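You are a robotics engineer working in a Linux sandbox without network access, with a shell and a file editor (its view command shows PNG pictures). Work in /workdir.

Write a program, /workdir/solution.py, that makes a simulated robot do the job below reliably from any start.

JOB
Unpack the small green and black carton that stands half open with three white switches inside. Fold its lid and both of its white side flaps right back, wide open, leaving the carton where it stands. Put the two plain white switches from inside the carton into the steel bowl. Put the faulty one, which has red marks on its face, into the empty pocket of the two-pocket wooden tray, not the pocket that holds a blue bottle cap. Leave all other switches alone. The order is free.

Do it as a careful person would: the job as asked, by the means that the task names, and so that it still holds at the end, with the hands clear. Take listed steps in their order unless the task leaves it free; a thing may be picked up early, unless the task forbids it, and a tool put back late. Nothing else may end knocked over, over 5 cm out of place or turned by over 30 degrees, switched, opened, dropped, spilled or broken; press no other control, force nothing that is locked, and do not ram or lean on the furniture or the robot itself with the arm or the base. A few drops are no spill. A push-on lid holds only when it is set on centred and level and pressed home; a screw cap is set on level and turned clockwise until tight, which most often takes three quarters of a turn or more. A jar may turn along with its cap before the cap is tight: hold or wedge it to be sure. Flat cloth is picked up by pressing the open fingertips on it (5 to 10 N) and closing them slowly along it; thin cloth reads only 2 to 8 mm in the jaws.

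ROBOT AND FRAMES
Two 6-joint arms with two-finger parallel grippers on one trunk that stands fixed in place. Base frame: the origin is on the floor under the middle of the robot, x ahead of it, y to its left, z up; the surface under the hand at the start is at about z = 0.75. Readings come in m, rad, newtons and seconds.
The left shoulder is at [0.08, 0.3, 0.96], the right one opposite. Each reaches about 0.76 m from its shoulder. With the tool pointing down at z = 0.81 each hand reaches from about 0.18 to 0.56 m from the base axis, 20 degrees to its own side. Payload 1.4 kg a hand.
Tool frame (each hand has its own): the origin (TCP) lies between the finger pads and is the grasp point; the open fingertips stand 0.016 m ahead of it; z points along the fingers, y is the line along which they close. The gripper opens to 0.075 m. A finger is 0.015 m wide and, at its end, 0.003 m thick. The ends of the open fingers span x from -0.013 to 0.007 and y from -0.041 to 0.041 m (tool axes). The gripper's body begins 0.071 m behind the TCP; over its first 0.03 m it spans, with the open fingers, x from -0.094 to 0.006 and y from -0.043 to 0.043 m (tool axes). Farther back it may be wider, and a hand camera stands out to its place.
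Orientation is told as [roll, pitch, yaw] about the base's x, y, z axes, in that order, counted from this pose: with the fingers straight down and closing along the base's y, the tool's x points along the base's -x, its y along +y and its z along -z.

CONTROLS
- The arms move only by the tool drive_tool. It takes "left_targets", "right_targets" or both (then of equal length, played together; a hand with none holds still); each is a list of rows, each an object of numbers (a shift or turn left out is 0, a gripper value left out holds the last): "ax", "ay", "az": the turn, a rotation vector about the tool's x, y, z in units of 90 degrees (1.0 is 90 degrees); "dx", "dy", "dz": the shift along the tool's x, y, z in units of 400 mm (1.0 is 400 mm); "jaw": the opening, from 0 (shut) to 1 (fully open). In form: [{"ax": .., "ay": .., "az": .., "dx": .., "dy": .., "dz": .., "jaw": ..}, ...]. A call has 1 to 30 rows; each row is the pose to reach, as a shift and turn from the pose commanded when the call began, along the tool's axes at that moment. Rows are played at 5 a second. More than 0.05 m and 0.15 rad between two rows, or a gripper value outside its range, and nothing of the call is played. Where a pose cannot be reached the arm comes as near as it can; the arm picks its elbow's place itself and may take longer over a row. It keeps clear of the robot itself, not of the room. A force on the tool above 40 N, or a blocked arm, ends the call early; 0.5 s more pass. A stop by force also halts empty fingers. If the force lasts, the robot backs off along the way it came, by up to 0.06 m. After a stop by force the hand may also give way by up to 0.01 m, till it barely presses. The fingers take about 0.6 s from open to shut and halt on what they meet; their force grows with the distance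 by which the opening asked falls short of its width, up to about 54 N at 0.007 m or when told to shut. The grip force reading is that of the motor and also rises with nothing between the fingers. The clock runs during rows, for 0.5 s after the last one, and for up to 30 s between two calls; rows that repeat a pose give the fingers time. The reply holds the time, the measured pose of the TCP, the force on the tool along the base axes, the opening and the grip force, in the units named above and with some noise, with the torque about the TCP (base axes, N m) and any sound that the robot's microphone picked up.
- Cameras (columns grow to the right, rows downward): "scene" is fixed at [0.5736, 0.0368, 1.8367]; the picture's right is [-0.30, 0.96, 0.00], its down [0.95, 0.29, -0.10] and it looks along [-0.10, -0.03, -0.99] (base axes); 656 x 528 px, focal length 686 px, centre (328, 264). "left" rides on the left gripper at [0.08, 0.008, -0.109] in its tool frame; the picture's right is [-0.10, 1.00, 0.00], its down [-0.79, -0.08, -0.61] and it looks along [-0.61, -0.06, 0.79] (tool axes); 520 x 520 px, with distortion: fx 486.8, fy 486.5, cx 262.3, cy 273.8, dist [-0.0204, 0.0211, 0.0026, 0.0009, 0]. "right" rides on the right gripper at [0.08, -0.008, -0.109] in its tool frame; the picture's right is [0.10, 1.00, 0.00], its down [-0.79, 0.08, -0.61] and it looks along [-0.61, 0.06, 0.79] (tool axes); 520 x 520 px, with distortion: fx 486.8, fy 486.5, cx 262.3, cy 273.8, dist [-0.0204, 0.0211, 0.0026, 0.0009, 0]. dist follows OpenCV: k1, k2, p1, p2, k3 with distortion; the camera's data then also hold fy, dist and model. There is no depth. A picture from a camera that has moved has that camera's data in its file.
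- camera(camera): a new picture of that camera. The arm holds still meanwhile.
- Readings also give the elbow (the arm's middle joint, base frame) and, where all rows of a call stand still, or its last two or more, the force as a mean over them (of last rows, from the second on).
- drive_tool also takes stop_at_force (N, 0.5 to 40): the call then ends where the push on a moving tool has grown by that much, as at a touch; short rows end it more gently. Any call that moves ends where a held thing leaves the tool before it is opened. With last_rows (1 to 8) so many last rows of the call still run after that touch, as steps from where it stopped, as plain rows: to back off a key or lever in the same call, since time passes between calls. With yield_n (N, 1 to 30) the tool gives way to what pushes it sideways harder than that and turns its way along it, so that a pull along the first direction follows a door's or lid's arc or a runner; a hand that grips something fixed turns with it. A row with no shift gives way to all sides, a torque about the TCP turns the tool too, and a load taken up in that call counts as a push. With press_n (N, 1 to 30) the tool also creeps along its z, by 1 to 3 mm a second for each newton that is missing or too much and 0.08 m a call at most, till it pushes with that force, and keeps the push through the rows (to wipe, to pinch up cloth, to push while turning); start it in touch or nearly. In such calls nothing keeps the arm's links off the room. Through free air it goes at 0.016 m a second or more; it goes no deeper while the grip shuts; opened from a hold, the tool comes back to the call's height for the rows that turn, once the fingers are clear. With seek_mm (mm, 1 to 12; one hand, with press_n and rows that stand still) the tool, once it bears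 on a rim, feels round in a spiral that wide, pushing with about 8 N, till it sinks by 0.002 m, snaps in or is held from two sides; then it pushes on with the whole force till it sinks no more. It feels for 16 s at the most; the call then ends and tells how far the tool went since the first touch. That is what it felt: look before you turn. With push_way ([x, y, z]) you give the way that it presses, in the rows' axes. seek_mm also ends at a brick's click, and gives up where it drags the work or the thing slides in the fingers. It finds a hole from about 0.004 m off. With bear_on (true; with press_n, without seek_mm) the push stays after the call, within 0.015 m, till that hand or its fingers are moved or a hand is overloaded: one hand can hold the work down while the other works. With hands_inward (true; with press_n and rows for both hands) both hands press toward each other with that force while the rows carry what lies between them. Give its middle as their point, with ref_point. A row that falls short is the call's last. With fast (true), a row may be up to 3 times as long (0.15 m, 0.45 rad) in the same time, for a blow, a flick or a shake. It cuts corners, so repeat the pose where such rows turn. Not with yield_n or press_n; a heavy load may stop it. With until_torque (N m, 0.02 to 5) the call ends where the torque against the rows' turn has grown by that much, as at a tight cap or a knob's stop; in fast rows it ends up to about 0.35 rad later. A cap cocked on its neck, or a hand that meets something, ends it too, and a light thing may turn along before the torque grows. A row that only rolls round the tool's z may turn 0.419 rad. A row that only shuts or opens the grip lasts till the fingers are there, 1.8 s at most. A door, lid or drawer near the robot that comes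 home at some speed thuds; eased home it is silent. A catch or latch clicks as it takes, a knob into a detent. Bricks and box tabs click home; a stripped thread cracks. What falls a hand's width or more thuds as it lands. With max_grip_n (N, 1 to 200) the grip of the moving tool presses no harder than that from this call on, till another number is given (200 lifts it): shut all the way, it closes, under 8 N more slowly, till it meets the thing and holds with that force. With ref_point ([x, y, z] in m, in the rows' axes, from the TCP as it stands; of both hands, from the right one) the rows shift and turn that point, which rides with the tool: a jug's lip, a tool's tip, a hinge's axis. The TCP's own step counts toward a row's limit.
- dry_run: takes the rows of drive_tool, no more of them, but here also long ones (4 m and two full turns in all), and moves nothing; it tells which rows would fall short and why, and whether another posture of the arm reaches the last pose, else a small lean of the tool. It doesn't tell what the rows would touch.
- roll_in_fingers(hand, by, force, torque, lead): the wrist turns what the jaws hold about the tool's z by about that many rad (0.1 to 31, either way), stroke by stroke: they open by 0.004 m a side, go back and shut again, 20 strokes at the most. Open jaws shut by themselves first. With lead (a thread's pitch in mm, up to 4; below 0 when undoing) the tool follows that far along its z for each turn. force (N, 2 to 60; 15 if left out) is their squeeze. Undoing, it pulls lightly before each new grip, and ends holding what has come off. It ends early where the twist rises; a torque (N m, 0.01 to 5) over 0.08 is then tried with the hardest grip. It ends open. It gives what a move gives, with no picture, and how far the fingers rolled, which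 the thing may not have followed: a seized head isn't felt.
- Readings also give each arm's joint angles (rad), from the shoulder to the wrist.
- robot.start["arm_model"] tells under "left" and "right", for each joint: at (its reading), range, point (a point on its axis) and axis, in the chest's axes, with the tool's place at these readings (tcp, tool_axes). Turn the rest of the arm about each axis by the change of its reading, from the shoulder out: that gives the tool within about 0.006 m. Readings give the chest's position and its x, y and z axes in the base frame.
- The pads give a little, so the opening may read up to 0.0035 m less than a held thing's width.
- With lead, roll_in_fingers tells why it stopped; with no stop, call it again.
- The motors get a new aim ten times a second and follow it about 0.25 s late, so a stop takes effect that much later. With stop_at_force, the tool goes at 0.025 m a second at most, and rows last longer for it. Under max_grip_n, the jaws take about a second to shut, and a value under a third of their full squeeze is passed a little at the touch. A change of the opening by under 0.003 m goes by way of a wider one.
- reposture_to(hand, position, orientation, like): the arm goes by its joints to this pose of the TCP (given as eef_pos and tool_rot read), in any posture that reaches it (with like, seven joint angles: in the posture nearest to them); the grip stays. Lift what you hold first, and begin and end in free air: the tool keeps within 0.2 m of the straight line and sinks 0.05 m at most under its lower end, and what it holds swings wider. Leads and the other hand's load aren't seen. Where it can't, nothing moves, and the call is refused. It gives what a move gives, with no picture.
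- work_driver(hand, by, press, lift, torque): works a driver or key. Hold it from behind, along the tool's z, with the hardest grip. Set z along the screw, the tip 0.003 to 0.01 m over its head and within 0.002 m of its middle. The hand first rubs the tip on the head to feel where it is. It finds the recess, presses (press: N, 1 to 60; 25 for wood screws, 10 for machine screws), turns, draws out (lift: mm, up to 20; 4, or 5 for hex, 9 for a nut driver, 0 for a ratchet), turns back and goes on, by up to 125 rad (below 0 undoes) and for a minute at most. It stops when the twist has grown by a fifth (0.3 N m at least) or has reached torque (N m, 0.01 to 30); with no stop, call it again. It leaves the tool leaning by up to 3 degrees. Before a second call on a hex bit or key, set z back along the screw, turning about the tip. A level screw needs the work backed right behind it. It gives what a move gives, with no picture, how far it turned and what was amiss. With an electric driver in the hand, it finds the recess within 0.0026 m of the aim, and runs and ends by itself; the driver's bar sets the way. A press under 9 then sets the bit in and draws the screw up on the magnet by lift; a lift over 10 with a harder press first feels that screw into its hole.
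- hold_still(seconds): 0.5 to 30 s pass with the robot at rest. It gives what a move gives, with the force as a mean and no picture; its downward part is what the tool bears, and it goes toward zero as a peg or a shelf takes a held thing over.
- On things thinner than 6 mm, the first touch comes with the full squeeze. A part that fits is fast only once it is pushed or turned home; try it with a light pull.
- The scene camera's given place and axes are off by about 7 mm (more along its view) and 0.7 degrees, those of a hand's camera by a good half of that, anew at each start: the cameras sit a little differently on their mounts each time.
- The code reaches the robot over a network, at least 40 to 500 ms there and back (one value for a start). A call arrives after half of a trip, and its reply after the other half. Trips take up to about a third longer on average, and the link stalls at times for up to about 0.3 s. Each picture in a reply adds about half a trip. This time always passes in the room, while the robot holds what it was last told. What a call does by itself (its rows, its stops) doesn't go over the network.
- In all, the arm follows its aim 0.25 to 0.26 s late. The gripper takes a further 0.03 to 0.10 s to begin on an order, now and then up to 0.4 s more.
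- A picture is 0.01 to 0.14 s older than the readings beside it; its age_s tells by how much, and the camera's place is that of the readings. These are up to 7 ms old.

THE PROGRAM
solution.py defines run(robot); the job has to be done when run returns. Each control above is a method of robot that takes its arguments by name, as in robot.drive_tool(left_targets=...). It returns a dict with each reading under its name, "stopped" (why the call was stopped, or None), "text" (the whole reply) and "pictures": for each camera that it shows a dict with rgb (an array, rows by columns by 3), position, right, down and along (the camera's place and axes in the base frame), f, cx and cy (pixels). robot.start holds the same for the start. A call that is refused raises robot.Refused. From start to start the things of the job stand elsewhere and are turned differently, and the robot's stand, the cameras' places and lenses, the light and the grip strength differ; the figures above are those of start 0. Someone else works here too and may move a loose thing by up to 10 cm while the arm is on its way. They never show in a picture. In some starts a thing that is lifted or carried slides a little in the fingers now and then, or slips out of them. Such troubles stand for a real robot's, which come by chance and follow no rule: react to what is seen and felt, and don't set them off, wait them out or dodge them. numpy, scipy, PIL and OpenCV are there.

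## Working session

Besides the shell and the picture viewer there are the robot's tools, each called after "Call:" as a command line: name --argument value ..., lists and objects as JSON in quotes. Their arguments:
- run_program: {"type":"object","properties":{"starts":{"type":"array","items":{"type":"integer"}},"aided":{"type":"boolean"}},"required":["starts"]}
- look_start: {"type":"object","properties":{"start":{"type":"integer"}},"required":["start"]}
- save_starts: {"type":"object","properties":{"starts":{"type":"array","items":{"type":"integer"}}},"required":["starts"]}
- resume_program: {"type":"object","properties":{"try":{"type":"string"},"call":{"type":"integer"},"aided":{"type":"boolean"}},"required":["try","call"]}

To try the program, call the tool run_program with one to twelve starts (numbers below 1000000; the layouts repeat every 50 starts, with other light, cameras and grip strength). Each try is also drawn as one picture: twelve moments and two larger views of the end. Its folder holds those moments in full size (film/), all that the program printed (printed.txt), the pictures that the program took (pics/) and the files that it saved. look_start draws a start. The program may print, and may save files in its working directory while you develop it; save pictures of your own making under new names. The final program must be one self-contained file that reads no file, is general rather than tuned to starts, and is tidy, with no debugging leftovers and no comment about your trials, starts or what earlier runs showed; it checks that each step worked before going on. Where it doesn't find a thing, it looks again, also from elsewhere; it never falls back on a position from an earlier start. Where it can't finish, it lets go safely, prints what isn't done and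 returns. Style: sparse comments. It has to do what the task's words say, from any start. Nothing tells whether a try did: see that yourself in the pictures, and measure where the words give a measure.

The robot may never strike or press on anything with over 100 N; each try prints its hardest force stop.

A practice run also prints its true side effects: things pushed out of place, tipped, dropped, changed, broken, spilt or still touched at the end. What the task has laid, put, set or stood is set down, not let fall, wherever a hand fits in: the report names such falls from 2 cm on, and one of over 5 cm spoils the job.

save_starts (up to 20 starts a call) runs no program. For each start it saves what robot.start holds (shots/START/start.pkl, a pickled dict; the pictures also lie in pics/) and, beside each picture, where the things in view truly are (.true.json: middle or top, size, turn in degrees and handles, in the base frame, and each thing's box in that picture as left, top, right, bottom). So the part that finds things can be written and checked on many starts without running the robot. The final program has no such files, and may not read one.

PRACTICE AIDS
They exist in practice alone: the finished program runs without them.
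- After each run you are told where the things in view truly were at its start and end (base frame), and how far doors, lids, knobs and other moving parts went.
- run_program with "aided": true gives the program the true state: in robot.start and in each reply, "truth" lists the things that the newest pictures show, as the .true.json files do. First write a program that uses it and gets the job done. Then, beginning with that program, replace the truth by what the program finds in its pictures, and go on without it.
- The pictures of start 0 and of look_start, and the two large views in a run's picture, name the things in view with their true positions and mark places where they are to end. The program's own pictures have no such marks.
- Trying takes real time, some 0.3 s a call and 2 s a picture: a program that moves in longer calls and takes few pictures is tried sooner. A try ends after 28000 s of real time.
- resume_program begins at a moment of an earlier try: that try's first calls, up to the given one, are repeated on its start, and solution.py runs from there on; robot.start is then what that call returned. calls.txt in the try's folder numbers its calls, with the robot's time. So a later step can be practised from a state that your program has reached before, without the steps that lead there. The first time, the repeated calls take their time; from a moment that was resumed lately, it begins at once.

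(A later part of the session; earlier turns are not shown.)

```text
Looking again: the left hand doesn't see the bowl where it was
Done.

start 506: the program ran to its end; ended at 393 s after 166 calls; force stops 0; side effects: none; picture: runs/036_start506/film.png
truly, at the start (base frame, m): small pale green carton lid middle [0.667, 0.03, 0.885], turned to 86.1 degrees (shut 0.0, open 170.0); small pale green carton left flap middle [0.618, 0.115, 0.842], turned to 64.9 degrees (shut 0.0, open 175.0); small pale green carton right flap middle [0.618, -0.055, 0.842], turned to 64.9 degrees (shut 0.0, open 175.0); red-crossed returned switch middle [0.611, 0.03, 0.76], turned 180.0 degrees; divided wooden tray near part top [0.615, -0.23, 0.755], turned -180.0 degrees; piano switch middle [0.611, 0.08, 0.76], turned 180.0 degrees; steel bowl middle [0.753, 0.241, 0.773], turned -166.0 degrees; piano switch middle [0.611, -0.02, 0.76], turned 180.0 degrees; plastic cup middle [0.491, 0.26, 0.788], turned -180.0 degrees; blue bottle cap middle [0.523, -0.23, 0.763], turned -180.0 degrees; divided wooden tray middle [0.571, -0.23, 0.777], turned -180.0 degrees; kitchen scale middle [0.551, 0.49, 0.759], turned 180.0 degrees; yellow duster middle [0.625, -0.404, 0.757], its own corners [[0.731, -0.328, 0.751], [0.51, -0.31, 0.753], [0.519, -0.486, 0.751], [0.703, -0.504, 0.751]], 67% lying open; kitchen scale tare button middle [0.496, 0.576, 0.769], slid to -0.0 (shut 0.0, open 0.002); piano switch rocker middle [0.611, 0.08, 0.771], turned to 0.0 degrees (shut 0.0, open 10.0); piano switch rocker middle [0.611, 0.03, 0.771], turned to 0.0 degrees (shut 0.0, open 10.0)
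truly, at the end (base frame, m): small pale green carton lid middle [0.75, 0.02, 0.829], turned to 170.0 degrees (shut 0.0, open 170.0); small pale green carton left flap middle [0.623, 0.149, 0.816], turned to 175.0 degrees (shut 0.0, open 175.0); small pale green carton right flap middle [0.628, -0.114, 0.816], turned to 175.0 degrees (shut 0.0, open 175.0); red-crossed returned switch middle [0.614, -0.23, 0.763], turned -179.0 degrees; divided wooden tray near part top [0.615, -0.23, 0.755], turned 180.0 degrees; piano switch middle [0.749, 0.26, 0.769], turned -92.0 degrees; steel bowl middle [0.75, 0.245, 0.773], turned -172.0 degrees; piano switch middle [0.743, 0.228, 0.765], turned 178.0 degrees; plastic cup middle [0.491, 0.26, 0.788], turned -180.0 degrees; kitchen scale tare button middle [0.496, 0.576, 0.769], slid to -0.0 (shut 0.0, open 0.002); kitchen scale middle [0.551, 0.49, 0.759], turned 180.0 degrees; blue bottle cap middle [0.523, -0.23, 0.763], turned 180.0 degrees; divided wooden tray middle [0.571, -0.23, 0.777], turned 180.0 degrees; yellow duster middle [0.625, -0.404, 0.757], its own corners [[0.731, -0.328, 0.751], [0.51, -0.31, 0.753], [0.519, -0.486, 0.751], [0.703, -0.504, 0.751]], 67% lying open; piano switch rocker middle [0.614, -0.23, 0.774], turned to 0.0 degrees (shut 0.0, open 10.0)
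truly, parts that move: small pale green carton lid turns from 0 (shut) to 170 (open) degrees: 86.1 at the start, 86.1 to 170 on the way, 170 at the end; small pale green carton left flap turns from 0 (shut) to 175 (open) degrees: 64.9 at the start, 64.9 to 175 on the way, 175 at the end; small pale green carton right flap turns from 0 (shut) to 175 (open) degrees: 64.9 at the start, 64.9 to 175 on the way, 175 at the end; kitchen scale tare button slides from 0 (shut) to 2 (open) mm: -0 at the start, -0 to -0 on the way, -0 at the end; piano switch rocker turns from 0 (shut) to 10 (open) degrees: 0 at the start, 0 to 0 on the way, 0 at the end; piano switch rocker turns from 0 (shut) to 10 (open) degrees: 0 at the start, 0 to 0 on the way, 0 at the end; piano switch rocker turns from 0 (shut) to 10 (open) degrees: 0 at the start, 0 to 0 on the way, 0 at the end; piano switch rocker turns from 0 (shut) to 10 (open) degrees: 0 at the start, 0 to 0 on the way, 0 at the end
Looking again: the left arm was stopped: stopped in row 9 (left hand): the held thing left the tool; the commanded pose is now the measured one
Looking again: the fingers missed the switch
Looking again: something is in the way at the bowl
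Done.

start 529: the program ran to its end; ended at 314 s after 127 calls; force stops 0; side effects: none; picture: runs/036_start529/film.png
truly, at the start (base frame, m): small pale green carton lid middle [0.668, -0.07, 0.885], turned to 86.1 degrees (shut 0.0, open 170.0); small pale green carton left flap middle [0.619, 0.015, 0.842], turned to 64.9 degrees (shut 0.0, open 175.0); small pale green carton right flap middle [0.619, -0.155, 0.842], turned to 64.9 degrees (shut 0.0, open 175.0); red-crossed returned switch middle [0.612, -0.07, 0.76], turned 180.0 degrees; divided wooden tray near part top [0.616, -0.33, 0.755], turned -180.0 degrees; piano switch middle [0.612, -0.02, 0.76], turned 180.0 degrees; steel bowl middle [0.73, 0.233, 0.773], turned 118.0 degrees; piano switch middle [0.612, -0.12, 0.76], turned 180.0 degrees; blue bottle cap middle [0.524, -0.33, 0.763], turned -180.0 degrees; plastic cup middle [0.492, 0.16, 0.788], turned -180.0 degrees; divided wooden tray middle [0.572, -0.33, 0.777], turned -180.0 degrees; kitchen scale middle [0.552, 0.39, 0.759], turned 180.0 degrees; kitchen scale tare button middle [0.497, 0.476, 0.769], slid to -0.0 (shut 0.0, open 0.002); piano switch rocker middle [0.612, -0.12, 0.771], turned to 0.0 degrees (shut 0.0, open 10.0); yellow duster middle [0.625, -0.504, 0.757], its own corners [[0.731, -0.428, 0.751], [0.51, -0.41, 0.753], [0.519, -0.586, 0.751], [0.703, -0.604, 0.751]], 67% lying open; piano switch rocker middle [0.612, -0.07, 0.771], turned to 0.0 degrees (shut 0.0, open 10.0)
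truly, at the end (base frame, m): small pale green carton lid middle [0.743, -0.07, 0.829], turned to 170.0 degrees (shut 0.0, open 170.0); small pale green carton left flap middle [0.619, 0.061, 0.817], turned to 173.1 degrees (shut 0.0, open 175.0); small pale green carton right flap middle [0.619, -0.201, 0.816], turned to 175.0 degrees (shut 0.0, open 175.0); red-crossed returned switch middle [0.62, -0.332, 0.763], turned 178.0 degrees; divided wooden tray near part top [0.616, -0.33, 0.755], turned -180.0 degrees; piano switch middle [0.726, 0.214, 0.765], turned 164.0 degrees; steel bowl middle [0.73, 0.233, 0.773], turned 118.0 degrees; piano switch middle [0.729, 0.255, 0.765], turned -180.0 degrees; blue bottle cap middle [0.524, -0.33, 0.763], turned 180.0 degrees; kitchen scale middle [0.552, 0.39, 0.759], turned 180.0 degrees; divided wooden tray middle [0.572, -0.33, 0.777], turned -180.0 degrees; plastic cup middle [0.492, 0.16, 0.788], turned -180.0 degrees; piano switch rocker middle [0.62, -0.332, 0.774], turned to 0.0 degrees (shut 0.0, open 10.0); yellow duster middle [0.625, -0.504, 0.757], its own corners [[0.731, -0.428, 0.751], [0.51, -0.41, 0.753], [0.519, -0.586, 0.751], [0.703, -0.604, 0.751]], 67% lying open
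truly, parts that move: small pale green carton lid turns from 0 (shut) to 170 (open) degrees: 86.1 at the start, 86.1 to 170 on the way, 170 at the end; small pale green carton left flap turns from 0 (shut) to 175 (open) degrees: 64.9 at the start, 64.9 to 173.1 on the way, 173.1 at the end; small pale green carton right flap turns from 0 (shut) to 175 (open) degrees: 64.9 at the start, 64.9 to 175 on the way, 175 at the end; kitchen scale tare button slides from 0 (shut) to 2 (open) mm: -0 at the start, -0 to -0 on the way, -0 at the end; piano switch rocker turns from 0 (shut) to 10 (open) degrees: 0 at the start, 0 to 0 on the way, 0 at the end; piano switch rocker turns from 0 (shut) to 10 (open) degrees: 0 at the start, 0 to 0 on the way, 0 at the end; piano switch rocker turns from 0 (shut) to 10 (open) degrees: 0 at the start, 0 to 0 on the way, 0 at the end; piano switch rocker turns from 0 (shut) to 10 (open) degrees: 0 at the start, 0 to 0 on the way, 0 at the end
Done.

start 503: the program ran to its end; ended at 526 s after 186 calls; force stops 0; side effects: none; picture: runs/036_start503/film.png
truly, at the start (base frame, m): small pale green carton lid middle [0.683, -0.07, 0.885], turned to 86.1 degrees (shut 0.0, open 170.0); small pale green carton left flap middle [0.634, 0.015, 0.842], turned to 64.9 degrees (shut 0.0, open 175.0); small pale green carton right flap middle [0.634, -0.155, 0.842], turned to 64.9 degrees (shut 0.0, open 175.0); red-crossed returned switch middle [0.627, -0.07, 0.76], turned 180.0 degrees; divided wooden tray near part top [0.631, -0.33, 0.755], turned -180.0 degrees; piano switch middle [0.627, -0.02, 0.76], turned 180.0 degrees; steel bowl middle [0.66, 0.174, 0.773], turned 94.0 degrees; piano switch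 middle [0.627, -0.12, 0.76], turned 180.0 degrees; blue bottle cap middle [0.539, -0.33, 0.763], turned -180.0 degrees; plastic cup middle [0.507, 0.16, 0.788], turned -180.0 degrees; divided wooden tray middle [0.587, -0.33, 0.777], turned -180.0 degrees; kitchen scale middle [0.567, 0.39, 0.759], turned 180.0 degrees; piano switch rocker middle [0.627, -0.12, 0.771], turned to 0.0 degrees (shut 0.0, open 10.0); yellow duster middle [0.625, -0.504, 0.757], its own corners [[0.731, -0.428, 0.751], [0.51, -0.41, 0.753], [0.519, -0.586, 0.751], [0.703, -0.604, 0.751]], 67% lying open; small pale green carton middle [0.627, -0.07, 0.782], turned -90.0 degrees; piano switch rocker middle [0.627, -0.07, 0.771], turned to 0.0 degrees (shut 0.0, open 10.0)
truly, at the end (base frame, m): small pale green carton lid middle [0.758, -0.07, 0.829], turned to 170.0 degrees (shut 0.0, open 170.0); small pale green carton left flap middle [0.634, 0.061, 0.816], turned to 175.0 degrees (shut 0.0, open 175.0); small pale green carton right flap middle [0.634, -0.201, 0.816], turned to 174.4 degrees (shut 0.0, open 175.0); red-crossed returned switch middle [0.63, -0.329, 0.763], turned 175.0 degrees; divided wooden tray near part top [0.631, -0.33, 0.755], turned 180.0 degrees; piano switch middle [0.665, 0.192, 0.765], turned 173.0 degrees; steel bowl middle [0.66, 0.173, 0.773], turned 94.0 degrees; piano switch middle [0.656, 0.155, 0.765], turned 156.0 degrees; blue bottle cap middle [0.539, -0.33, 0.763], turned 180.0 degrees; kitchen scale middle [0.567, 0.39, 0.759], turned 180.0 degrees; divided wooden tray middle [0.587, -0.33, 0.777], turned 180.0 degrees; plastic cup middle [0.507, 0.16, 0.788], turned -180.0 degrees; piano switch rocker middle [0.63, -0.329, 0.774], turned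 to 0.0 degrees (shut 0.0, open 10.0); yellow duster middle [0.625, -0.504, 0.757], its own corners [[0.731, -0.428, 0.751], [0.51, -0.41, 0.753], [0.519, -0.586, 0.751], [0.703, -0.604, 0.751]], 67% lying open
truly, parts that move: small pale green carton lid turns from 0 (shut) to 170 (open) degrees: 86.1 at the start, 86.1 to 170 on the way, 170 at the end; small pale green carton left flap turns from 0 (shut) to 175 (open) degrees: 64.9 at the start, 64.9 to 175 on the way, 175 at the end; small pale green carton right flap turns from 0 (shut) to 175 (open) degrees: 64.9 at the start, 64.9 to 174.4 on the way, 174.4 at the end; piano switch rocker turns from 0 (shut) to 10 (open) degrees: 0 at the start, 0 to 0 on the way, 0 at the end; piano switch rocker turns from 0 (shut) to 10 (open) degrees: 0 at the start, 0 to 0 on the way, 0 at the end; piano switch rocker turns from 0 (shut) to 10 (open) degrees: 0 at the start, 0 to 0 on the way, 0 at the end; amber battery catch turns from 0 (shut) to 12 (open) degrees: -0 at the start, -0 to -0 on the way, -0 at the end; piano switch rocker turns from 0 (shut) to 10 (open) degrees: 0 at the start, 0 to 0 on the way, 0 at the end
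Looking again: the fingers missed the switch
Done.

start 521: the program ran to its end; ended at 303 s after 127 calls; force stops 0; side effects: none; picture: runs/036_start521/film.png
truly, at the start (base frame, m): small pale green carton lid middle [0.566, 0.03, 0.885], turned to 86.1 degrees (shut 0.0, open 170.0); small pale green carton left flap middle [0.517, 0.115, 0.842], turned to 64.9 degrees (shut 0.0, open 175.0); small pale green carton right flap middle [0.517, -0.055, 0.842], turned to 64.9 degrees (shut 0.0, open 175.0); red-crossed returned switch middle [0.51, 0.03, 0.76], turned 180.0 degrees; divided wooden tray near part top [0.514, -0.23, 0.755], turned -180.0 degrees; piano switch middle [0.51, 0.08, 0.76], turned 180.0 degrees; steel bowl middle [0.517, 0.229, 0.773], turned -165.0 degrees; piano switch middle [0.51, -0.02, 0.76], turned 180.0 degrees; plastic cup middle [0.39, 0.26, 0.788], turned -180.0 degrees; blue bottle cap middle [0.422, -0.23, 0.763], turned -180.0 degrees; divided wooden tray middle [0.47, -0.23, 0.777], turned -180.0 degrees; kitchen scale middle [0.45, 0.49, 0.759], turned -180.0 degrees; yellow duster middle [0.575, -0.454, 0.757], its own corners [[0.681, -0.378, 0.751], [0.46, -0.36, 0.753], [0.469, -0.536, 0.751], [0.653, -0.554, 0.751]], 67% lying open; piano switch rocker middle [0.51, 0.08, 0.771], turned to 0.0 degrees (shut 0.0, open 10.0); piano switch rocker middle [0.51, 0.03, 0.771], turned to 0.0 degrees (shut 0.0, open 10.0); small pale green carton middle [0.51, 0.03, 0.782], turned -90.0 degrees
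truly, at the end (base frame, m): small pale green carton lid middle [0.64, 0.03, 0.829], turned to 170.0 degrees (shut 0.0, open 170.0); small pale green carton left flap middle [0.516, 0.161, 0.816], turned to 174.6 degrees (shut 0.0, open 175.0); small pale green carton right flap middle [0.517, -0.102, 0.818], turned to 171.2 degrees (shut 0.0, open 175.0); red-crossed returned switch middle [0.515, -0.231, 0.763], turned -175.0 degrees; divided wooden tray near part top [0.514, -0.23, 0.755], turned 180.0 degrees; piano switch middle [0.499, 0.22, 0.765], turned 119.0 degrees; steel bowl middle [0.518, 0.229, 0.773], turned -166.0 degrees; piano switch middle [0.53, 0.236, 0.767], turned 149.0 degrees; plastic cup middle [0.39, 0.26, 0.788], turned -180.0 degrees; kitchen scale middle [0.45, 0.49, 0.759], turned -180.0 degrees; blue bottle cap middle [0.422, -0.23, 0.763], turned 180.0 degrees; divided wooden tray middle [0.47, -0.23, 0.777], turned 180.0 degrees; piano switch rocker middle [0.515, -0.231, 0.774], turned to 0.0 degrees (shut 0.0, open 10.0); piano switch rocker middle [0.499, 0.22, 0.776], turned to 0.0 degrees (shut 0.0, open 10.0); piano switch rocker middle [0.531, 0.236, 0.778], turned to 0.0 degrees (shut 0.0, open 10.0); yellow duster middle [0.575, -0.454, 0.757], its own corners [[0.681, -0.378, 0.751], [0.46, -0.36, 0.753], [0.469, -0.536, 0.751], [0.653, -0.554, 0.751]], 67% lying open
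truly, parts that move: small pale green carton lid turns from 0 (shut) to 170 (open) degrees: 86.1 at the start, 86.1 to 170 on the way, 170 at the end; small pale green carton left flap turns from 0 (shut) to 175 (open) degrees: 64.9 at the start, 64.9 to 174.6 on the way, 174.6 at the end; small pale green carton right flap turns from 0 (shut) to 175 (open) degrees: 64.9 at the start, 64.9 to 171.2 on the way, 171.2 at the end; piano switch rocker turns from 0 (shut) to 10 (open) degrees: 0 at the start, 0 to 0 on the way, 0 at the end; piano switch rocker turns from 0 (shut) to 10 (open) degrees: 0 at the start, 0 to 0 on the way, 0 at the end; piano switch rocker turns from 0 (shut) to 10 (open) degrees: 0 at the start, 0 to 0 on the way, 0 at the end; piano switch rocker turns from 0 (shut) to 10 (open) degrees: 0 at the start, 0 to 0 on the way, 0 at the end; piano switch rocker turns from 0 (shut) to 10 (open) degrees: 0 at the start, 0 to 0 on the way, 0 at the end
Done.

start 539: the program ran to its end; ended at 332 s after 135 calls; force stops 0; side effects: none; picture: runs/036_start539/film.png
truly, at the start (base frame, m): small pale green carton lid middle [0.64, 0.03, 0.885], turned to 86.1 degrees (shut 0.0, open 170.0); small pale green carton left flap middle [0.591, 0.115, 0.842], turned to 64.9 degrees (shut 0.0, open 175.0); small pale green carton right flap middle [0.591, -0.055, 0.842], turned to 64.9 degrees (shut 0.0, open 175.0); red-crossed returned switch middle [0.584, 0.03, 0.76], turned 180.0 degrees; divided wooden tray near part top [0.588, -0.23, 0.755], turned -180.0 degrees; piano switch middle [0.584, 0.08, 0.76], turned 180.0 degrees; steel bowl middle [0.603, 0.225, 0.773], turned 174.0 degrees; piano switch middle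 [0.584, -0.02, 0.76], turned 180.0 degrees; plastic cup middle [0.464, 0.26, 0.788], turned -180.0 degrees; blue bottle cap middle [0.496, -0.23, 0.763], turned -180.0 degrees; divided wooden tray middle [0.544, -0.23, 0.777], turned -180.0 degrees; yellow duster middle [0.575, -0.404, 0.757], its own corners [[0.681, -0.328, 0.751], [0.46, -0.31, 0.753], [0.469, -0.486, 0.751], [0.653, -0.504, 0.751]], 67% lying open; kitchen scale middle [0.524, 0.49, 0.759], turned 180.0 degrees; piano switch rocker middle [0.584, 0.08, 0.771], turned to 0.0 degrees (shut 0.0, open 10.0); yellow insulating tape middle [0.722, -0.275, 0.777], turned -180.0 degrees; red insulating tape middle [0.715, -0.266, 0.759], turned -180.0 degrees
truly, at the end (base frame, m): small pale green carton lid middle [0.715, 0.03, 0.83], turned to 169.2 degrees (shut 0.0, open 170.0); small pale green carton left flap middle [0.591, 0.161, 0.816], turned to 175.0 degrees (shut 0.0, open 175.0); small pale green carton right flap middle [0.591, -0.101, 0.817], turned to 172.4 degrees (shut 0.0, open 175.0); red-crossed returned switch middle [0.591, -0.232, 0.763], turned -176.0 degrees; divided wooden tray near part top [0.588, -0.23, 0.755], turned -180.0 degrees; piano switch middle [0.61, 0.241, 0.765], turned 138.0 degrees; steel bowl middle [0.599, 0.227, 0.773], turned 178.0 degrees; piano switch middle [0.58, 0.218, 0.765], turned 116.0 degrees; plastic cup middle [0.464, 0.26, 0.788], turned -180.0 degrees; kitchen scale middle [0.524, 0.49, 0.759], turned 180.0 degrees; blue bottle cap middle [0.496, -0.23, 0.763], turned -180.0 degrees; yellow duster middle [0.575, -0.404, 0.757], its own corners [[0.681, -0.328, 0.751], [0.46, -0.31, 0.753], [0.469, -0.486, 0.751], [0.653, -0.504, 0.751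]], 67% lying open; divided wooden tray middle [0.544, -0.23, 0.777], turned -180.0 degrees; piano switch rocker middle [0.58, 0.218, 0.776], turned to 0.0 degrees (shut 0.0, open 10.0); piano switch rocker middle [0.591, -0.232, 0.774], turned to 0.0 degrees (shut 0.0, open 10.0); piano switch rocker middle [0.61, 0.241, 0.776], turned to 0.0 degrees (shut 0.0, open 10.0)
truly, parts that move: small pale green carton lid turns from 0 (shut) to 170 (open) degrees: 86.1 at the start, 86.1 to 169.2 on the way, 169.2 at the end; small pale green carton left flap turns from 0 (shut) to 175 (open) degrees: 64.9 at the start, 64.9 to 175 on the way, 175 at the end; small pale green carton right flap turns from 0 (shut) to 175 (open) degrees: 64.9 at the start, 64.9 to 172.4 on the way, 172.4 at the end; piano switch rocker turns from 0 (shut) to 10 (open) degrees: 0 at the start, 0 to 0 on the way, 0 at the end; piano switch rocker turns from 0 (shut) to 10 (open) degrees: 0 at the start, 0 to 0 on the way, 0 at the end; piano switch rocker turns from 0 (shut) to 10 (open) degrees: 0 at the start, 0 to 0 on the way, 0 at the end; piano switch rocker turns from 0 (shut) to 10 (open) degrees: 0 at the start, 0 to 0 on the way, 0 at the end; amber battery catch turns from 0 (shut) to 12 (open) degrees: -0 at the start, -0 to -0 on the way, -0 at the end
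Looking again: something is in the way at the bowl
Done.

start 513: the program ran to its end; ended at 310 s after 128 calls; force stops 0; side effects: none; picture: runs/036_start513/film.png
truly, at the start (base frame, m): small pale green carton lid middle [0.597, -0.02, 0.885], turned to 86.1 degrees (shut 0.0, open 170.0); small pale green carton left flap middle [0.548, 0.065, 0.842], turned to 64.9 degrees (shut 0.0, open 175.0); small pale green carton right flap middle [0.548, -0.105, 0.842], turned to 64.9 degrees (shut 0.0, open 175.0); red-crossed returned switch middle [0.541, -0.02, 0.76], turned 180.0 degrees; divided wooden tray near part top [0.545, -0.28, 0.755], turned -180.0 degrees; piano switch middle [0.541, 0.03, 0.76], turned 180.0 degrees; steel bowl middle [0.553, 0.185, 0.773], turned -148.0 degrees; piano switch middle [0.541, -0.07, 0.76], turned 180.0 degrees; blue bottle cap middle [0.453, -0.28, 0.763], turned -180.0 degrees; plastic cup middle [0.421, 0.21, 0.788], turned -180.0 degrees; divided wooden tray middle [0.501, -0.28, 0.777], turned -180.0 degrees; kitchen scale middle [0.481, 0.44, 0.759], turned 180.0 degrees; kitchen scale tare button middle [0.426, 0.526, 0.769], slid to -0.0 (shut 0.0, open 0.002); yellow duster middle [0.575, -0.454, 0.757], its own corners [[0.681, -0.378, 0.751], [0.46, -0.36, 0.753], [0.469, -0.536, 0.751], [0.653, -0.554, 0.751]], 67% lying open; piano switch rocker middle [0.541, -0.07, 0.771], turned to 0.0 degrees (shut 0.0, open 10.0); piano switch rocker middle [0.541, 0.03, 0.771], turned to 0.0 degrees (shut 0.0, open 10.0)
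truly, at the end (base frame, m): small pale green carton lid middle [0.672, -0.02, 0.829], turned to 170.0 degrees (shut 0.0, open 170.0); small pale green carton left flap middle [0.548, 0.111, 0.816], turned to 175.0 degrees (shut 0.0, open 175.0); small pale green carton right flap middle [0.548, -0.151, 0.816], turned to 174.9 degrees (shut 0.0, open 175.0); red-crossed returned switch middle [0.548, -0.282, 0.763], turned -177.0 degrees; divided wooden tray near part top [0.545, -0.28, 0.755], turned -180.0 degrees; piano switch middle [0.537, 0.176, 0.765], turned 135.0 degrees; steel bowl middle [0.553, 0.185, 0.773], turned -148.0 degrees; piano switch middle [0.562, 0.201, 0.765], turned 148.0 degrees; kitchen scale tare button middle [0.426, 0.526, 0.769], slid to -0.0 (shut 0.0, open 0.002); blue bottle cap middle [0.453, -0.28, 0.763], turned -180.0 degrees; kitchen scale middle [0.481, 0.44, 0.759], turned 180.0 degrees; plastic cup middle [0.421, 0.21, 0.788], turned -180.0 degrees; divided wooden tray middle [0.501, -0.28, 0.777], turned -180.0 degrees; piano switch rocker middle [0.548, -0.282, 0.774], turned to 0.0 degrees (shut 0.0, open 10.0); yellow duster middle [0.575, -0.454, 0.757], its own corners [[0.681, -0.378, 0.751], [0.46, -0.36, 0.753], [0.469, -0.536, 0.751], [0.653, -0.554, 0.751]], 67% lying open; piano switch rocker middle [0.537, 0.176, 0.776], turned to 0.0 degrees (shut 0.0, open 10.0)
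truly, parts that move: small pale green carton lid turns from 0 (shut) to 170 (open) degrees: 86.1 at the start, 86.1 to 170 on the way, 170 at the end; small pale green carton left flap turns from 0 (shut) to 175 (open) degrees: 64.9 at the start, 64.9 to 175 on the way, 175 at the end; small pale green carton right flap turns from 0 (shut) to 175 (open) degrees: 64.9 at the start, 64.9 to 174.9 on the way, 174.9 at the end; kitchen scale tare button slides from 0 (shut) to 2 (open) mm: -0 at the start, -0 to -0 on the way, -0 at the end; piano switch rocker turns from 0 (shut) to 10 (open) degrees: 0 at the start, 0 to 0 on the way, 0 at the end; piano switch rocker turns from 0 (shut) to 10 (open) degrees: 0 at the start, 0 to 0 on the way, -0 at the end; piano switch rocker turns from 0 (shut) to 10 (open) degrees: 0 at the start, 0 to 0 on the way, 0 at the end; amber battery catch turns from 0 (shut) to 12 (open) degrees: -0 at the start, -0 to -0 on the way, -0 at the end
Done.

start 543: the program ran to its end; ended at 318 s after 125 calls; force stops 0; side effects: none; picture: runs/036_start543/film.png
truly, at the start (base frame, m): small pale green carton lid middle [0.596, -0.02, 0.885], turned to 86.1 degrees (shut 0.0, open 170.0); small pale green carton left flap middle [0.547, 0.065, 0.842], turned to 64.9 degrees (shut 0.0, open 175.0); small pale green carton right flap middle [0.547, -0.105, 0.842], turned to 64.9 degrees (shut 0.0, open 175.0); red-crossed returned switch middle [0.54, -0.02, 0.76], turned 180.0 degrees; divided wooden tray near part top [0.544, -0.28, 0.755], turned -180.0 degrees; piano switch middle [0.54, 0.03, 0.76], turned 180.0 degrees; steel bowl middle [0.548, 0.2, 0.773], turned 108.0 degrees; piano switch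 middle [0.54, -0.07, 0.76], turned 180.0 degrees; blue bottle cap middle [0.452, -0.28, 0.763], turned -180.0 degrees; plastic cup middle [0.42, 0.21, 0.788], turned -180.0 degrees; divided wooden tray middle [0.5, -0.28, 0.777], turned -180.0 degrees; kitchen scale middle [0.48, 0.44, 0.759], turned 180.0 degrees; kitchen scale tare button middle [0.425, 0.526, 0.769], slid to -0.0 (shut 0.0, open 0.002); yellow duster middle [0.575, -0.454, 0.757], its own corners [[0.681, -0.378, 0.751], [0.46, -0.36, 0.753], [0.469, -0.536, 0.751], [0.653, -0.554, 0.751]], 67% lying open; piano switch rocker middle [0.54, -0.07, 0.771], turned to 0.0 degrees (shut 0.0, open 10.0); piano switch rocker middle [0.54, 0.03, 0.771], turned to 0.0 degrees (shut 0.0, open 10.0)
truly, at the end (base frame, m): small pale green carton lid middle [0.671, -0.02, 0.829], turned to 170.0 degrees (shut 0.0, open 170.0); small pale green carton left flap middle [0.547, 0.111, 0.818], turned to 171.5 degrees (shut 0.0, open 175.0); small pale green carton right flap middle [0.547, -0.151, 0.816], turned to 174.9 degrees (shut 0.0, open 175.0); red-crossed returned switch middle [0.546, -0.282, 0.763], turned -177.0 degrees; divided wooden tray near part top [0.544, -0.28, 0.755], turned 180.0 degrees; piano switch middle [0.544, 0.181, 0.765], turned 173.0 degrees; steel bowl middle [0.548, 0.2, 0.773], turned 108.0 degrees; piano switch middle [0.551, 0.216, 0.765], turned 163.0 degrees; kitchen scale tare button middle [0.425, 0.526, 0.769], slid to -0.0 (shut 0.0, open 0.002); blue bottle cap middle [0.452, -0.28, 0.763], turned 180.0 degrees; kitchen scale middle [0.48, 0.44, 0.759], turned 180.0 degrees; plastic cup middle [0.42, 0.21, 0.788], turned -180.0 degrees; divided wooden tray middle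 [0.5, -0.28, 0.777], turned 180.0 degrees; piano switch rocker middle [0.546, -0.282, 0.774], turned to 0.0 degrees (shut 0.0, open 10.0); yellow duster middle [0.575, -0.454, 0.757], its own corners [[0.681, -0.378, 0.751], [0.46, -0.36, 0.753], [0.469, -0.536, 0.751], [0.653, -0.554, 0.751]], 67% lying open; piano switch rocker middle [0.551, 0.216, 0.776], turned to 0.0 degrees (shut 0.0, open 10.0)
truly, parts that move: small pale green carton lid turns from 0 (shut) to 170 (open) degrees: 86.1 at the start, 86.1 to 170 on the way, 170 at the end; small pale green carton left flap turns from 0 (shut) to 175 (open) degrees: 64.9 at the start, 64.9 to 171.5 on the way, 171.5 at the end; small pale green carton right flap turns from 0 (shut) to 175 (open) degrees: 64.9 at the start, 64.9 to 174.9 on the way, 174.9 at the end; kitchen scale tare button slides from 0 (shut) to 2 (open) mm: -0 at the start, -0 to -0 on the way, -0 at the end; piano switch rocker turns from 0 (shut) to 10 (open) degrees: 0 at the start, 0 to 0 on the way, 0 at the end; piano switch rocker turns from 0 (shut) to 10 (open) degrees: 0 at the start, 0 to 0 on the way, 0 at the end; piano switch rocker turns from 0 (shut) to 10 (open) degrees: 0 at the start, 0 to 0 on the way, 0 at the end; amber battery catch turns from 0 (shut) to 12 (open) degrees: -0 at the start, -0 to -0 on the way, -0 at the end
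Done.

start 517: the program ran to its end; ended at 324 s after 133 calls; force stops 0; side effects: none; picture: runs/036_start517/film.png
truly, at the start (base frame, m): small pale green carton lid middle [0.566, 0.027, 0.885], turned to 86.1 degrees (shut 0.0, open 170.0); small pale green carton left flap middle [0.517, 0.112, 0.842], turned to 64.9 degrees (shut 0.0, open 175.0); small pale green carton right flap middle [0.517, -0.058, 0.842], turned to 64.9 degrees (shut 0.0, open 175.0); red-crossed returned switch middle [0.51, 0.027, 0.76], turned 180.0 degrees; divided wooden tray near part top [0.514, -0.233, 0.755], turned -180.0 degrees; piano switch middle [0.51, 0.077, 0.76], turned 180.0 degrees; steel bowl middle [0.659, 0.283, 0.773], turned 37.0 degrees; piano switch middle [0.51, -0.023, 0.76], turned 180.0 degrees; plastic cup middle [0.39, 0.257, 0.788], turned -180.0 degrees; blue bottle cap middle [0.422, -0.233, 0.763], turned -180.0 degrees; divided wooden tray middle [0.47, -0.233, 0.777], turned -180.0 degrees; kitchen scale middle [0.45, 0.487, 0.759], turned -180.0 degrees; yellow duster middle [0.575, -0.454, 0.757], its own corners [[0.681, -0.378, 0.751], [0.46, -0.36, 0.753], [0.469, -0.536, 0.751], [0.653, -0.554, 0.751]], 67% lying open; kitchen scale tare button middle [0.395, 0.573, 0.769], slid to -0.0 (shut 0.0, open 0.002); piano switch rocker middle [0.51, 0.027, 0.771], turned to 0.0 degrees (shut 0.0, open 10.0); small pale green carton middle [0.51, 0.027, 0.782], turned -90.0 degrees
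truly, at the end (base frame, m): small pale green carton lid middle [0.64, 0.027, 0.832], turned to 167.9 degrees (shut 0.0, open 170.0); small pale green carton left flap middle [0.517, 0.158, 0.816], turned to 175.0 degrees (shut 0.0, open 175.0); small pale green carton right flap middle [0.517, -0.104, 0.816], turned to 174.0 degrees (shut 0.0, open 175.0); red-crossed returned switch middle [0.518, -0.234, 0.763], turned -172.0 degrees; divided wooden tray near part top [0.514, -0.233, 0.755], turned -180.0 degrees; piano switch middle [0.653, 0.27, 0.767], turned 163.0 degrees; steel bowl middle [0.659, 0.283, 0.773], turned 37.0 degrees; piano switch middle [0.659, 0.304, 0.765], turned -174.0 degrees; plastic cup middle [0.39, 0.257, 0.788], turned -180.0 degrees; kitchen scale middle [0.45, 0.487, 0.759], turned -180.0 degrees; kitchen scale tare button middle [0.395, 0.573, 0.769], slid to -0.0 (shut 0.0, open 0.002); blue bottle cap middle [0.422, -0.233, 0.763], turned -180.0 degrees; divided wooden tray middle [0.47, -0.233, 0.777], turned -180.0 degrees; piano switch rocker middle [0.518, -0.234, 0.774], turned to 0.0 degrees (shut 0.0, open 10.0); yellow duster middle [0.575, -0.454, 0.757], its own corners [[0.681, -0.378, 0.751], [0.46, -0.36, 0.753], [0.469, -0.536, 0.751], [0.653, -0.554, 0.751]], 67% lying open
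truly, parts that move: small pale green carton lid turns from 0 (shut) to 170 (open) degrees: 86.1 at the start, 86.1 to 167.9 on the way, 167.9 at the end; small pale green carton left flap turns from 0 (shut) to 175 (open) degrees: 64.9 at the start, 64.9 to 175 on the way, 175 at the end; small pale green carton right flap turns from 0 (shut) to 175 (open) degrees: 64.9 at the start, 64.9 to 174 on the way, 174 at the end; kitchen scale tare button slides from 0 (shut) to 2 (open) mm: -0 at the start, -0 to -0 on the way, -0 at the end; piano switch rocker turns from 0 (shut) to 10 (open) degrees: 0 at the start, 0 to 0 on the way, 0 at the end; piano switch rocker turns from 0 (shut) to 10 (open) degrees: 0 at the start, 0 to 0 on the way, 0 at the end; piano switch rocker turns from 0 (shut) to 10 (open) degrees: 0 at the start, 0 to 0 on the way, 0 at the end; piano switch rocker turns from 0 (shut) to 10 (open) degrees: 0 at the start, 0 to 0 on the way, 0 at the end
Looking again: the switch has moved
Done.

start 534: the program ran to its end; ended at 329 s after 125 calls; force stops 0; side effects: none; picture: runs/036_start534/film.png
truly, at the start (base frame, m): small pale green carton lid middle [0.643, -0.02, 0.885], turned to 86.1 degrees (shut 0.0, open 170.0); small pale green carton left flap middle [0.594, 0.065, 0.842], turned to 64.9 degrees (shut 0.0, open 175.0); small pale green carton right flap middle [0.594, -0.105, 0.842], turned to 64.9 degrees (shut 0.0, open 175.0); red-crossed returned switch middle [0.587, -0.02, 0.76], turned 180.0 degrees; divided wooden tray near part top [0.591, -0.28, 0.755], turned -180.0 degrees; piano switch middle [0.587, 0.03, 0.76], turned 180.0 degrees; steel bowl middle [0.704, 0.174, 0.773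], turned 176.0 degrees; piano switch middle [0.587, -0.07, 0.76], turned 180.0 degrees; plastic cup middle [0.467, 0.21, 0.788], turned -180.0 degrees; blue bottle cap middle [0.499, -0.28, 0.763], turned -180.0 degrees; divided wooden tray middle [0.547, -0.28, 0.777], turned -180.0 degrees; kitchen scale middle [0.527, 0.44, 0.759], turned 180.0 degrees; kitchen scale tare button middle [0.472, 0.526, 0.769], slid to -0.0 (shut 0.0, open 0.002); yellow duster middle [0.625, -0.454, 0.757], its own corners [[0.731, -0.378, 0.751], [0.51, -0.36, 0.753], [0.519, -0.536, 0.751], [0.703, -0.554, 0.751]], 67% lying open; piano switch rocker middle [0.587, -0.07, 0.771], turned to 0.0 degrees (shut 0.0, open 10.0); piano switch rocker middle [0.587, 0.03, 0.771], turned to 0.0 degrees (shut 0.0, open 10.0)
truly, at the end (base frame, m): small pale green carton lid middle [0.718, -0.02, 0.829], turned to 170.0 degrees (shut 0.0, open 170.0); small pale green carton left flap middle [0.594, 0.111, 0.817], turned to 172.6 degrees (shut 0.0, open 175.0); small pale green carton right flap middle [0.594, -0.151, 0.816], turned to 173.9 degrees (shut 0.0, open 175.0); red-crossed returned switch middle [0.592, -0.28, 0.763], turned -180.0 degrees; divided wooden tray near part top [0.591, -0.28, 0.755], turned 180.0 degrees; piano switch middle [0.706, 0.156, 0.765], turned 171.0 degrees; steel bowl middle [0.704, 0.174, 0.773], turned 176.0 degrees; piano switch middle [0.708, 0.193, 0.765], turned 164.0 degrees; kitchen scale tare button middle [0.472, 0.526, 0.769], slid to -0.0 (shut 0.0, open 0.002); blue bottle cap middle [0.499, -0.28, 0.763], turned 180.0 degrees; plastic cup middle [0.467, 0.21, 0.788], turned -180.0 degrees; kitchen scale middle [0.527, 0.44, 0.759],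 turned 180.0 degrees; divided wooden tray middle [0.547, -0.28, 0.777], turned 180.0 degrees; piano switch rocker middle [0.592, -0.28, 0.774], turned to 0.0 degrees (shut 0.0, open 10.0); yellow duster middle [0.625, -0.454, 0.757], its own corners [[0.731, -0.378, 0.751], [0.51, -0.36, 0.753], [0.519, -0.536, 0.751], [0.703, -0.554, 0.751]], 67% lying open
truly, parts that move: small pale green carton lid turns from 0 (shut) to 170 (open) degrees: 86.1 at the start, 86.1 to 170 on the way, 170 at the end; small pale green carton left flap turns from 0 (shut) to 175 (open) degrees: 64.9 at the start, 64.9 to 172.6 on the way, 172.6 at the end; small pale green carton right flap turns from 0 (shut) to 175 (open) degrees: 64.9 at the start, 64.9 to 173.9 on the way, 173.9 at the end; kitchen scale tare button slides from 0 (shut) to 2 (open) mm: -0 at the start, -0 to -0 on the way, -0 at the end; piano switch rocker turns from 0 (shut) to 10 (open) degrees: 0 at the start, 0 to 0 on the way, 0 at the end; piano switch rocker turns from 0 (shut) to 10 (open) degrees: 0 at the start, 0 to 0 on the way, 0 at the end; piano switch rocker turns from 0 (shut) to 10 (open) degrees: 0 at the start, 0 to 0 on the way, 0 at the end; piano switch rocker turns from 0 (shut) to 10 (open) degrees: -0 at the start, -0 to -0 on the way, -0 at the end
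Done.
```

```bash
cd /workdir && cp solution.py dev/clean_036.py; ls runs/036_start506 runs/036_start506/film | head -40; ls runs/036_start506/pics | wc -l; cut -c1-220 runs/036_start506/calls.txt | sed -n 60,170p
```

```text
runs/036_start506:
calls.txt
film
film.png
pics
printed.txt
solution.py

runs/036_start506/film:
00_0s.png
01_27s.png
02_51s.png
03_76s.png
04_95s.png
05_117s.png
06_160s.png
07_190s.png
08_227s.png
09_279s.png
10_348s.png
11_393s.png
132
60 155.0 s drive_tool
61 155.3 s camera
62 160.4 s drive_tool
63 160.5 s camera
64 169.4 s drive_tool
65 169.5 s camera
66 173.9 s drive_tool
67 173.9 s camera
68 176.6 s drive_tool
69 176.6 s camera
70 178.8 s drive_tool
71 178.9 s camera
72 181.4 s drive_tool
73 182.8 s drive_tool
74 185.7 s drive_tool
75 189.9 s drive_tool
76 190.0 s camera
77 194.4 s drive_tool
78 194.5 s camera
79 197.3 s drive_tool
80 197.4 s camera
81 200.3 s drive_tool
82 200.3 s camera
83 201.7 s drive_tool
84 204.9 s drive_tool
85 208.9 s drive_tool
86 209.0 s camera
87 214.2 s drive_tool
88 214.3 s camera
89 221.9 s drive_tool
90 222.0 s camera
91 226.5 s drive_tool
92 226.6 s camera
93 229.1 s drive_tool
94 229.2 s camera
95 231.4 s drive_tool
96 231.4 s camera
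97 233.9 s drive_tool
98 234.8 s drive_tool
99 236.2 s drive_tool
100 239.1 s drive_tool
101 241.4 s drive_tool
102 246.5 s drive_tool
103 246.6 s camera
104 254.7 s drive_tool
105 254.7 s camera
106 259.0 s drive_tool
107 259.0 s camera
108 261.9 s drive_tool
109 261.9 s camera
110 264.2 s drive_tool
111 264.2 s camera
112 266.2 s drive_tool
113 267.2 s drive_tool
114 269.0 s drive_tool
115 270.5 s drive_tool
116 273.5 s drive_tool
117 278.8 s drive_tool
118 278.9 s camera
119 288.3 s drive_tool
120 288.4 s camera
121 293.5 s drive_tool
122 293.5 s camera
123 296.2 s drive_tool
124 296.3 s camera
125 298.4 s drive_tool
126 298.5 s camera
127 300.5 s drive_tool
128 301.5 s drive_tool
129 303.0 s drive_tool
130 306.0 s drive_tool
131 309.6 s drive_tool
132 309.6 s camera
133 314.2 s drive_tool
134 314.2 s camera
135 317.0 s drive_tool
136 317.0 s camera
137 320.2 s drive_tool
138 320.3 s camera
139 323.4 s drive_tool
140 329.8 s drive_tool
141 329.9 s camera
142 335.9 s drive_tool
143 336.0 s camera
144 340.7 s drive_tool
145 340.8 s camera
146 343.6 s drive_tool
147 343.7 s camera
148 346.3 s drive_tool
149 346.4 s camera
150 348.1 s drive_tool
151 351.0 s drive_tool
152 354.1 s drive_tool
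153 354.1 s camera
154 359.1 s drive_tool
155 359.2 s camera
156 364.2 s drive_tool
157 364.3 s camera
158 370.1 s drive_tool
159 370.1 s camera
160 375.4 s drive_tool
161 375.4 s camera
162 381.6 s drive_tool
163 381.6 s camera
164 386.9 s drive_tool
165 387.0 s camera
166 392.9 s drive_tool
```

View /workdir/runs/036_start506/film.png

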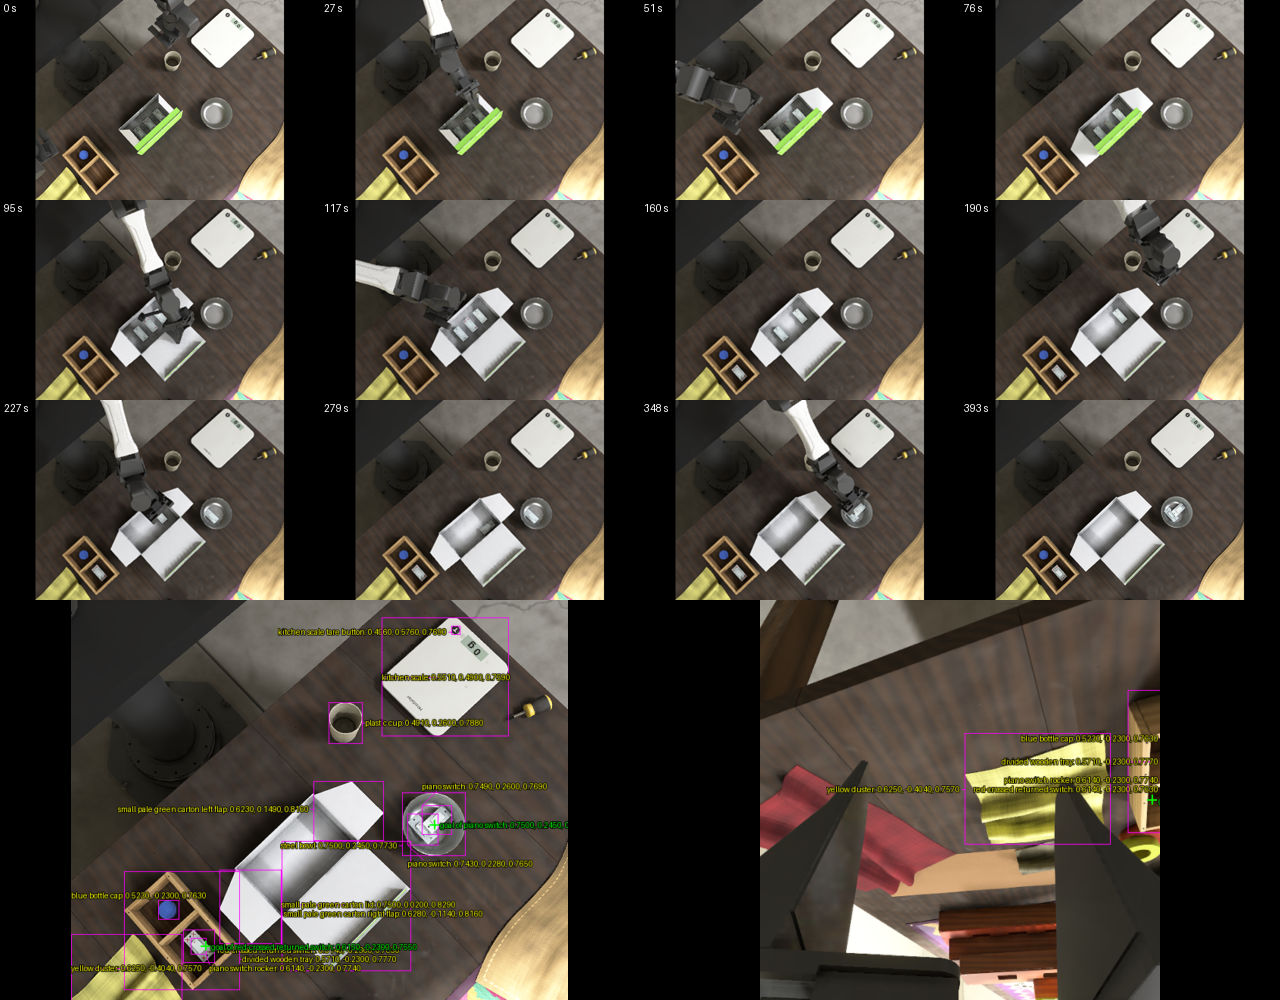

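```bash
cd /workdir && ls runs/036_start506/pics | grep png | tr '\n' ' '; cat dev/mont.py; cat dev/replay.py | head -60
```

```text
000_left.png 000_right.png 000_scene.png 006_scene.png 009_left.png 012_left.png 019_left.png 022_scene.png 025_right.png 028_right.png 034_right.png 037_scene.png 040_left.png 043_left.png 050_left.png 053_scene.png 056_right.png 058_right.png 061_right.png 063_right.png 071_right.png 073_right.png 075_right.png 078_right.png 082_right.png 085_scene.png 088_left.png 090_left.png 092_left.png 095_left.png 101_left.png 103_left.png 105_left.png 108_left.png 112_left.png 115_scene.png 117_left.png 120_left.png 122_left.png 124_left.png 132_scene.png 134_left.png 136_left.png 139_left.png 141_left.png 149_scene.png 151_left.png 153_left.png 156_left.png 158_left.png 164_left.png 167_left.png 169_left.png 171_left.png 174_scene.png 176_left.png 178_left.png 180_left.png 182_left.png 187_left.png 189_scene.png 191_left.png 193_scene.png 195_right.png 197_scene.png 199_right.png import sys
from PIL import Image
out=sys.argv[1]; cols=int(sys.argv[2]); sc=float(sys.argv[3]); fs=sys.argv[4:]
ims=[Image.open(f).convert('RGB') for f in fs]
ims=[i.resize((int(i.width*sc),int(i.height*sc)),Image.LANCZOS) for i in ims]
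w=max(i.width for i in ims);h=max(i.height for i in ims)
W=Image.new('RGB',(w*cols,h*((len(ims)+cols-1)//cols)))
for k,i in enumerate(ims): W.paste(i,((k%cols)*w,(k//cols)*h))
W.save(out)
"""Replays a logged run through the current source (same calls assumed) or just iterates its pictures."""
import sys,glob,pickle,time; sys.path.insert(0,'/workdir/dev')
from dbg import *
SRC=''.join(open(f).read() for f in sorted(glob.glob('/workdir/src/[a-z]_*.py')))
def pics(run):
    log=pickle.load(open(f'/workdir/runs/{run}/log.pkl','rb')); last=log[0][2]; truth={}
    for i,(n,k,r) in enumerate(log):
        if n!='camera': last=r
        if r.get('truth'): truth=dict(truth,**things(r['truth']))
        for cam,p in (r.get('pictures') or {}).items(): yield i,cam,p,last,dict(truth),log[0][2]
class Tape:
    class Refused(Exception): pass
    def __init__(s,run): s.log=pickle.load(open(f'/workdir/runs/{run}/log.pkl','rb')); s.i=0; s.start=s.log[0][2]; s.truth=things(s.start.get('truth') or [])
    def __getattr__(s,n):
        def f(**k):
            s.i+=1
            if s.i>=len(s.log) or s.log[s.i][0]!=n: raise StopIteration(f'{s.i} {n}')
            r=s.log[s.i][2]
            if r.get('truth'): s.truth=dict(s.truth,**things(r['truth']))
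            if r.get('pictures'): s.pic=list(r['pictures'].values())[0]
            return r
        return f
```

```bash
cd /workdir/runs/036_start506/pics && python3 /workdir/dev/mont.py /tmp/m.png 4 0.72 115_scene.png 117_left.png 120_left.png 122_left.png 124_left.png 132_scene.png 134_left.png 136_left.png 139_left.png 141_left.png 149_scene.png 151_left.png
```

```text
(no output)
```

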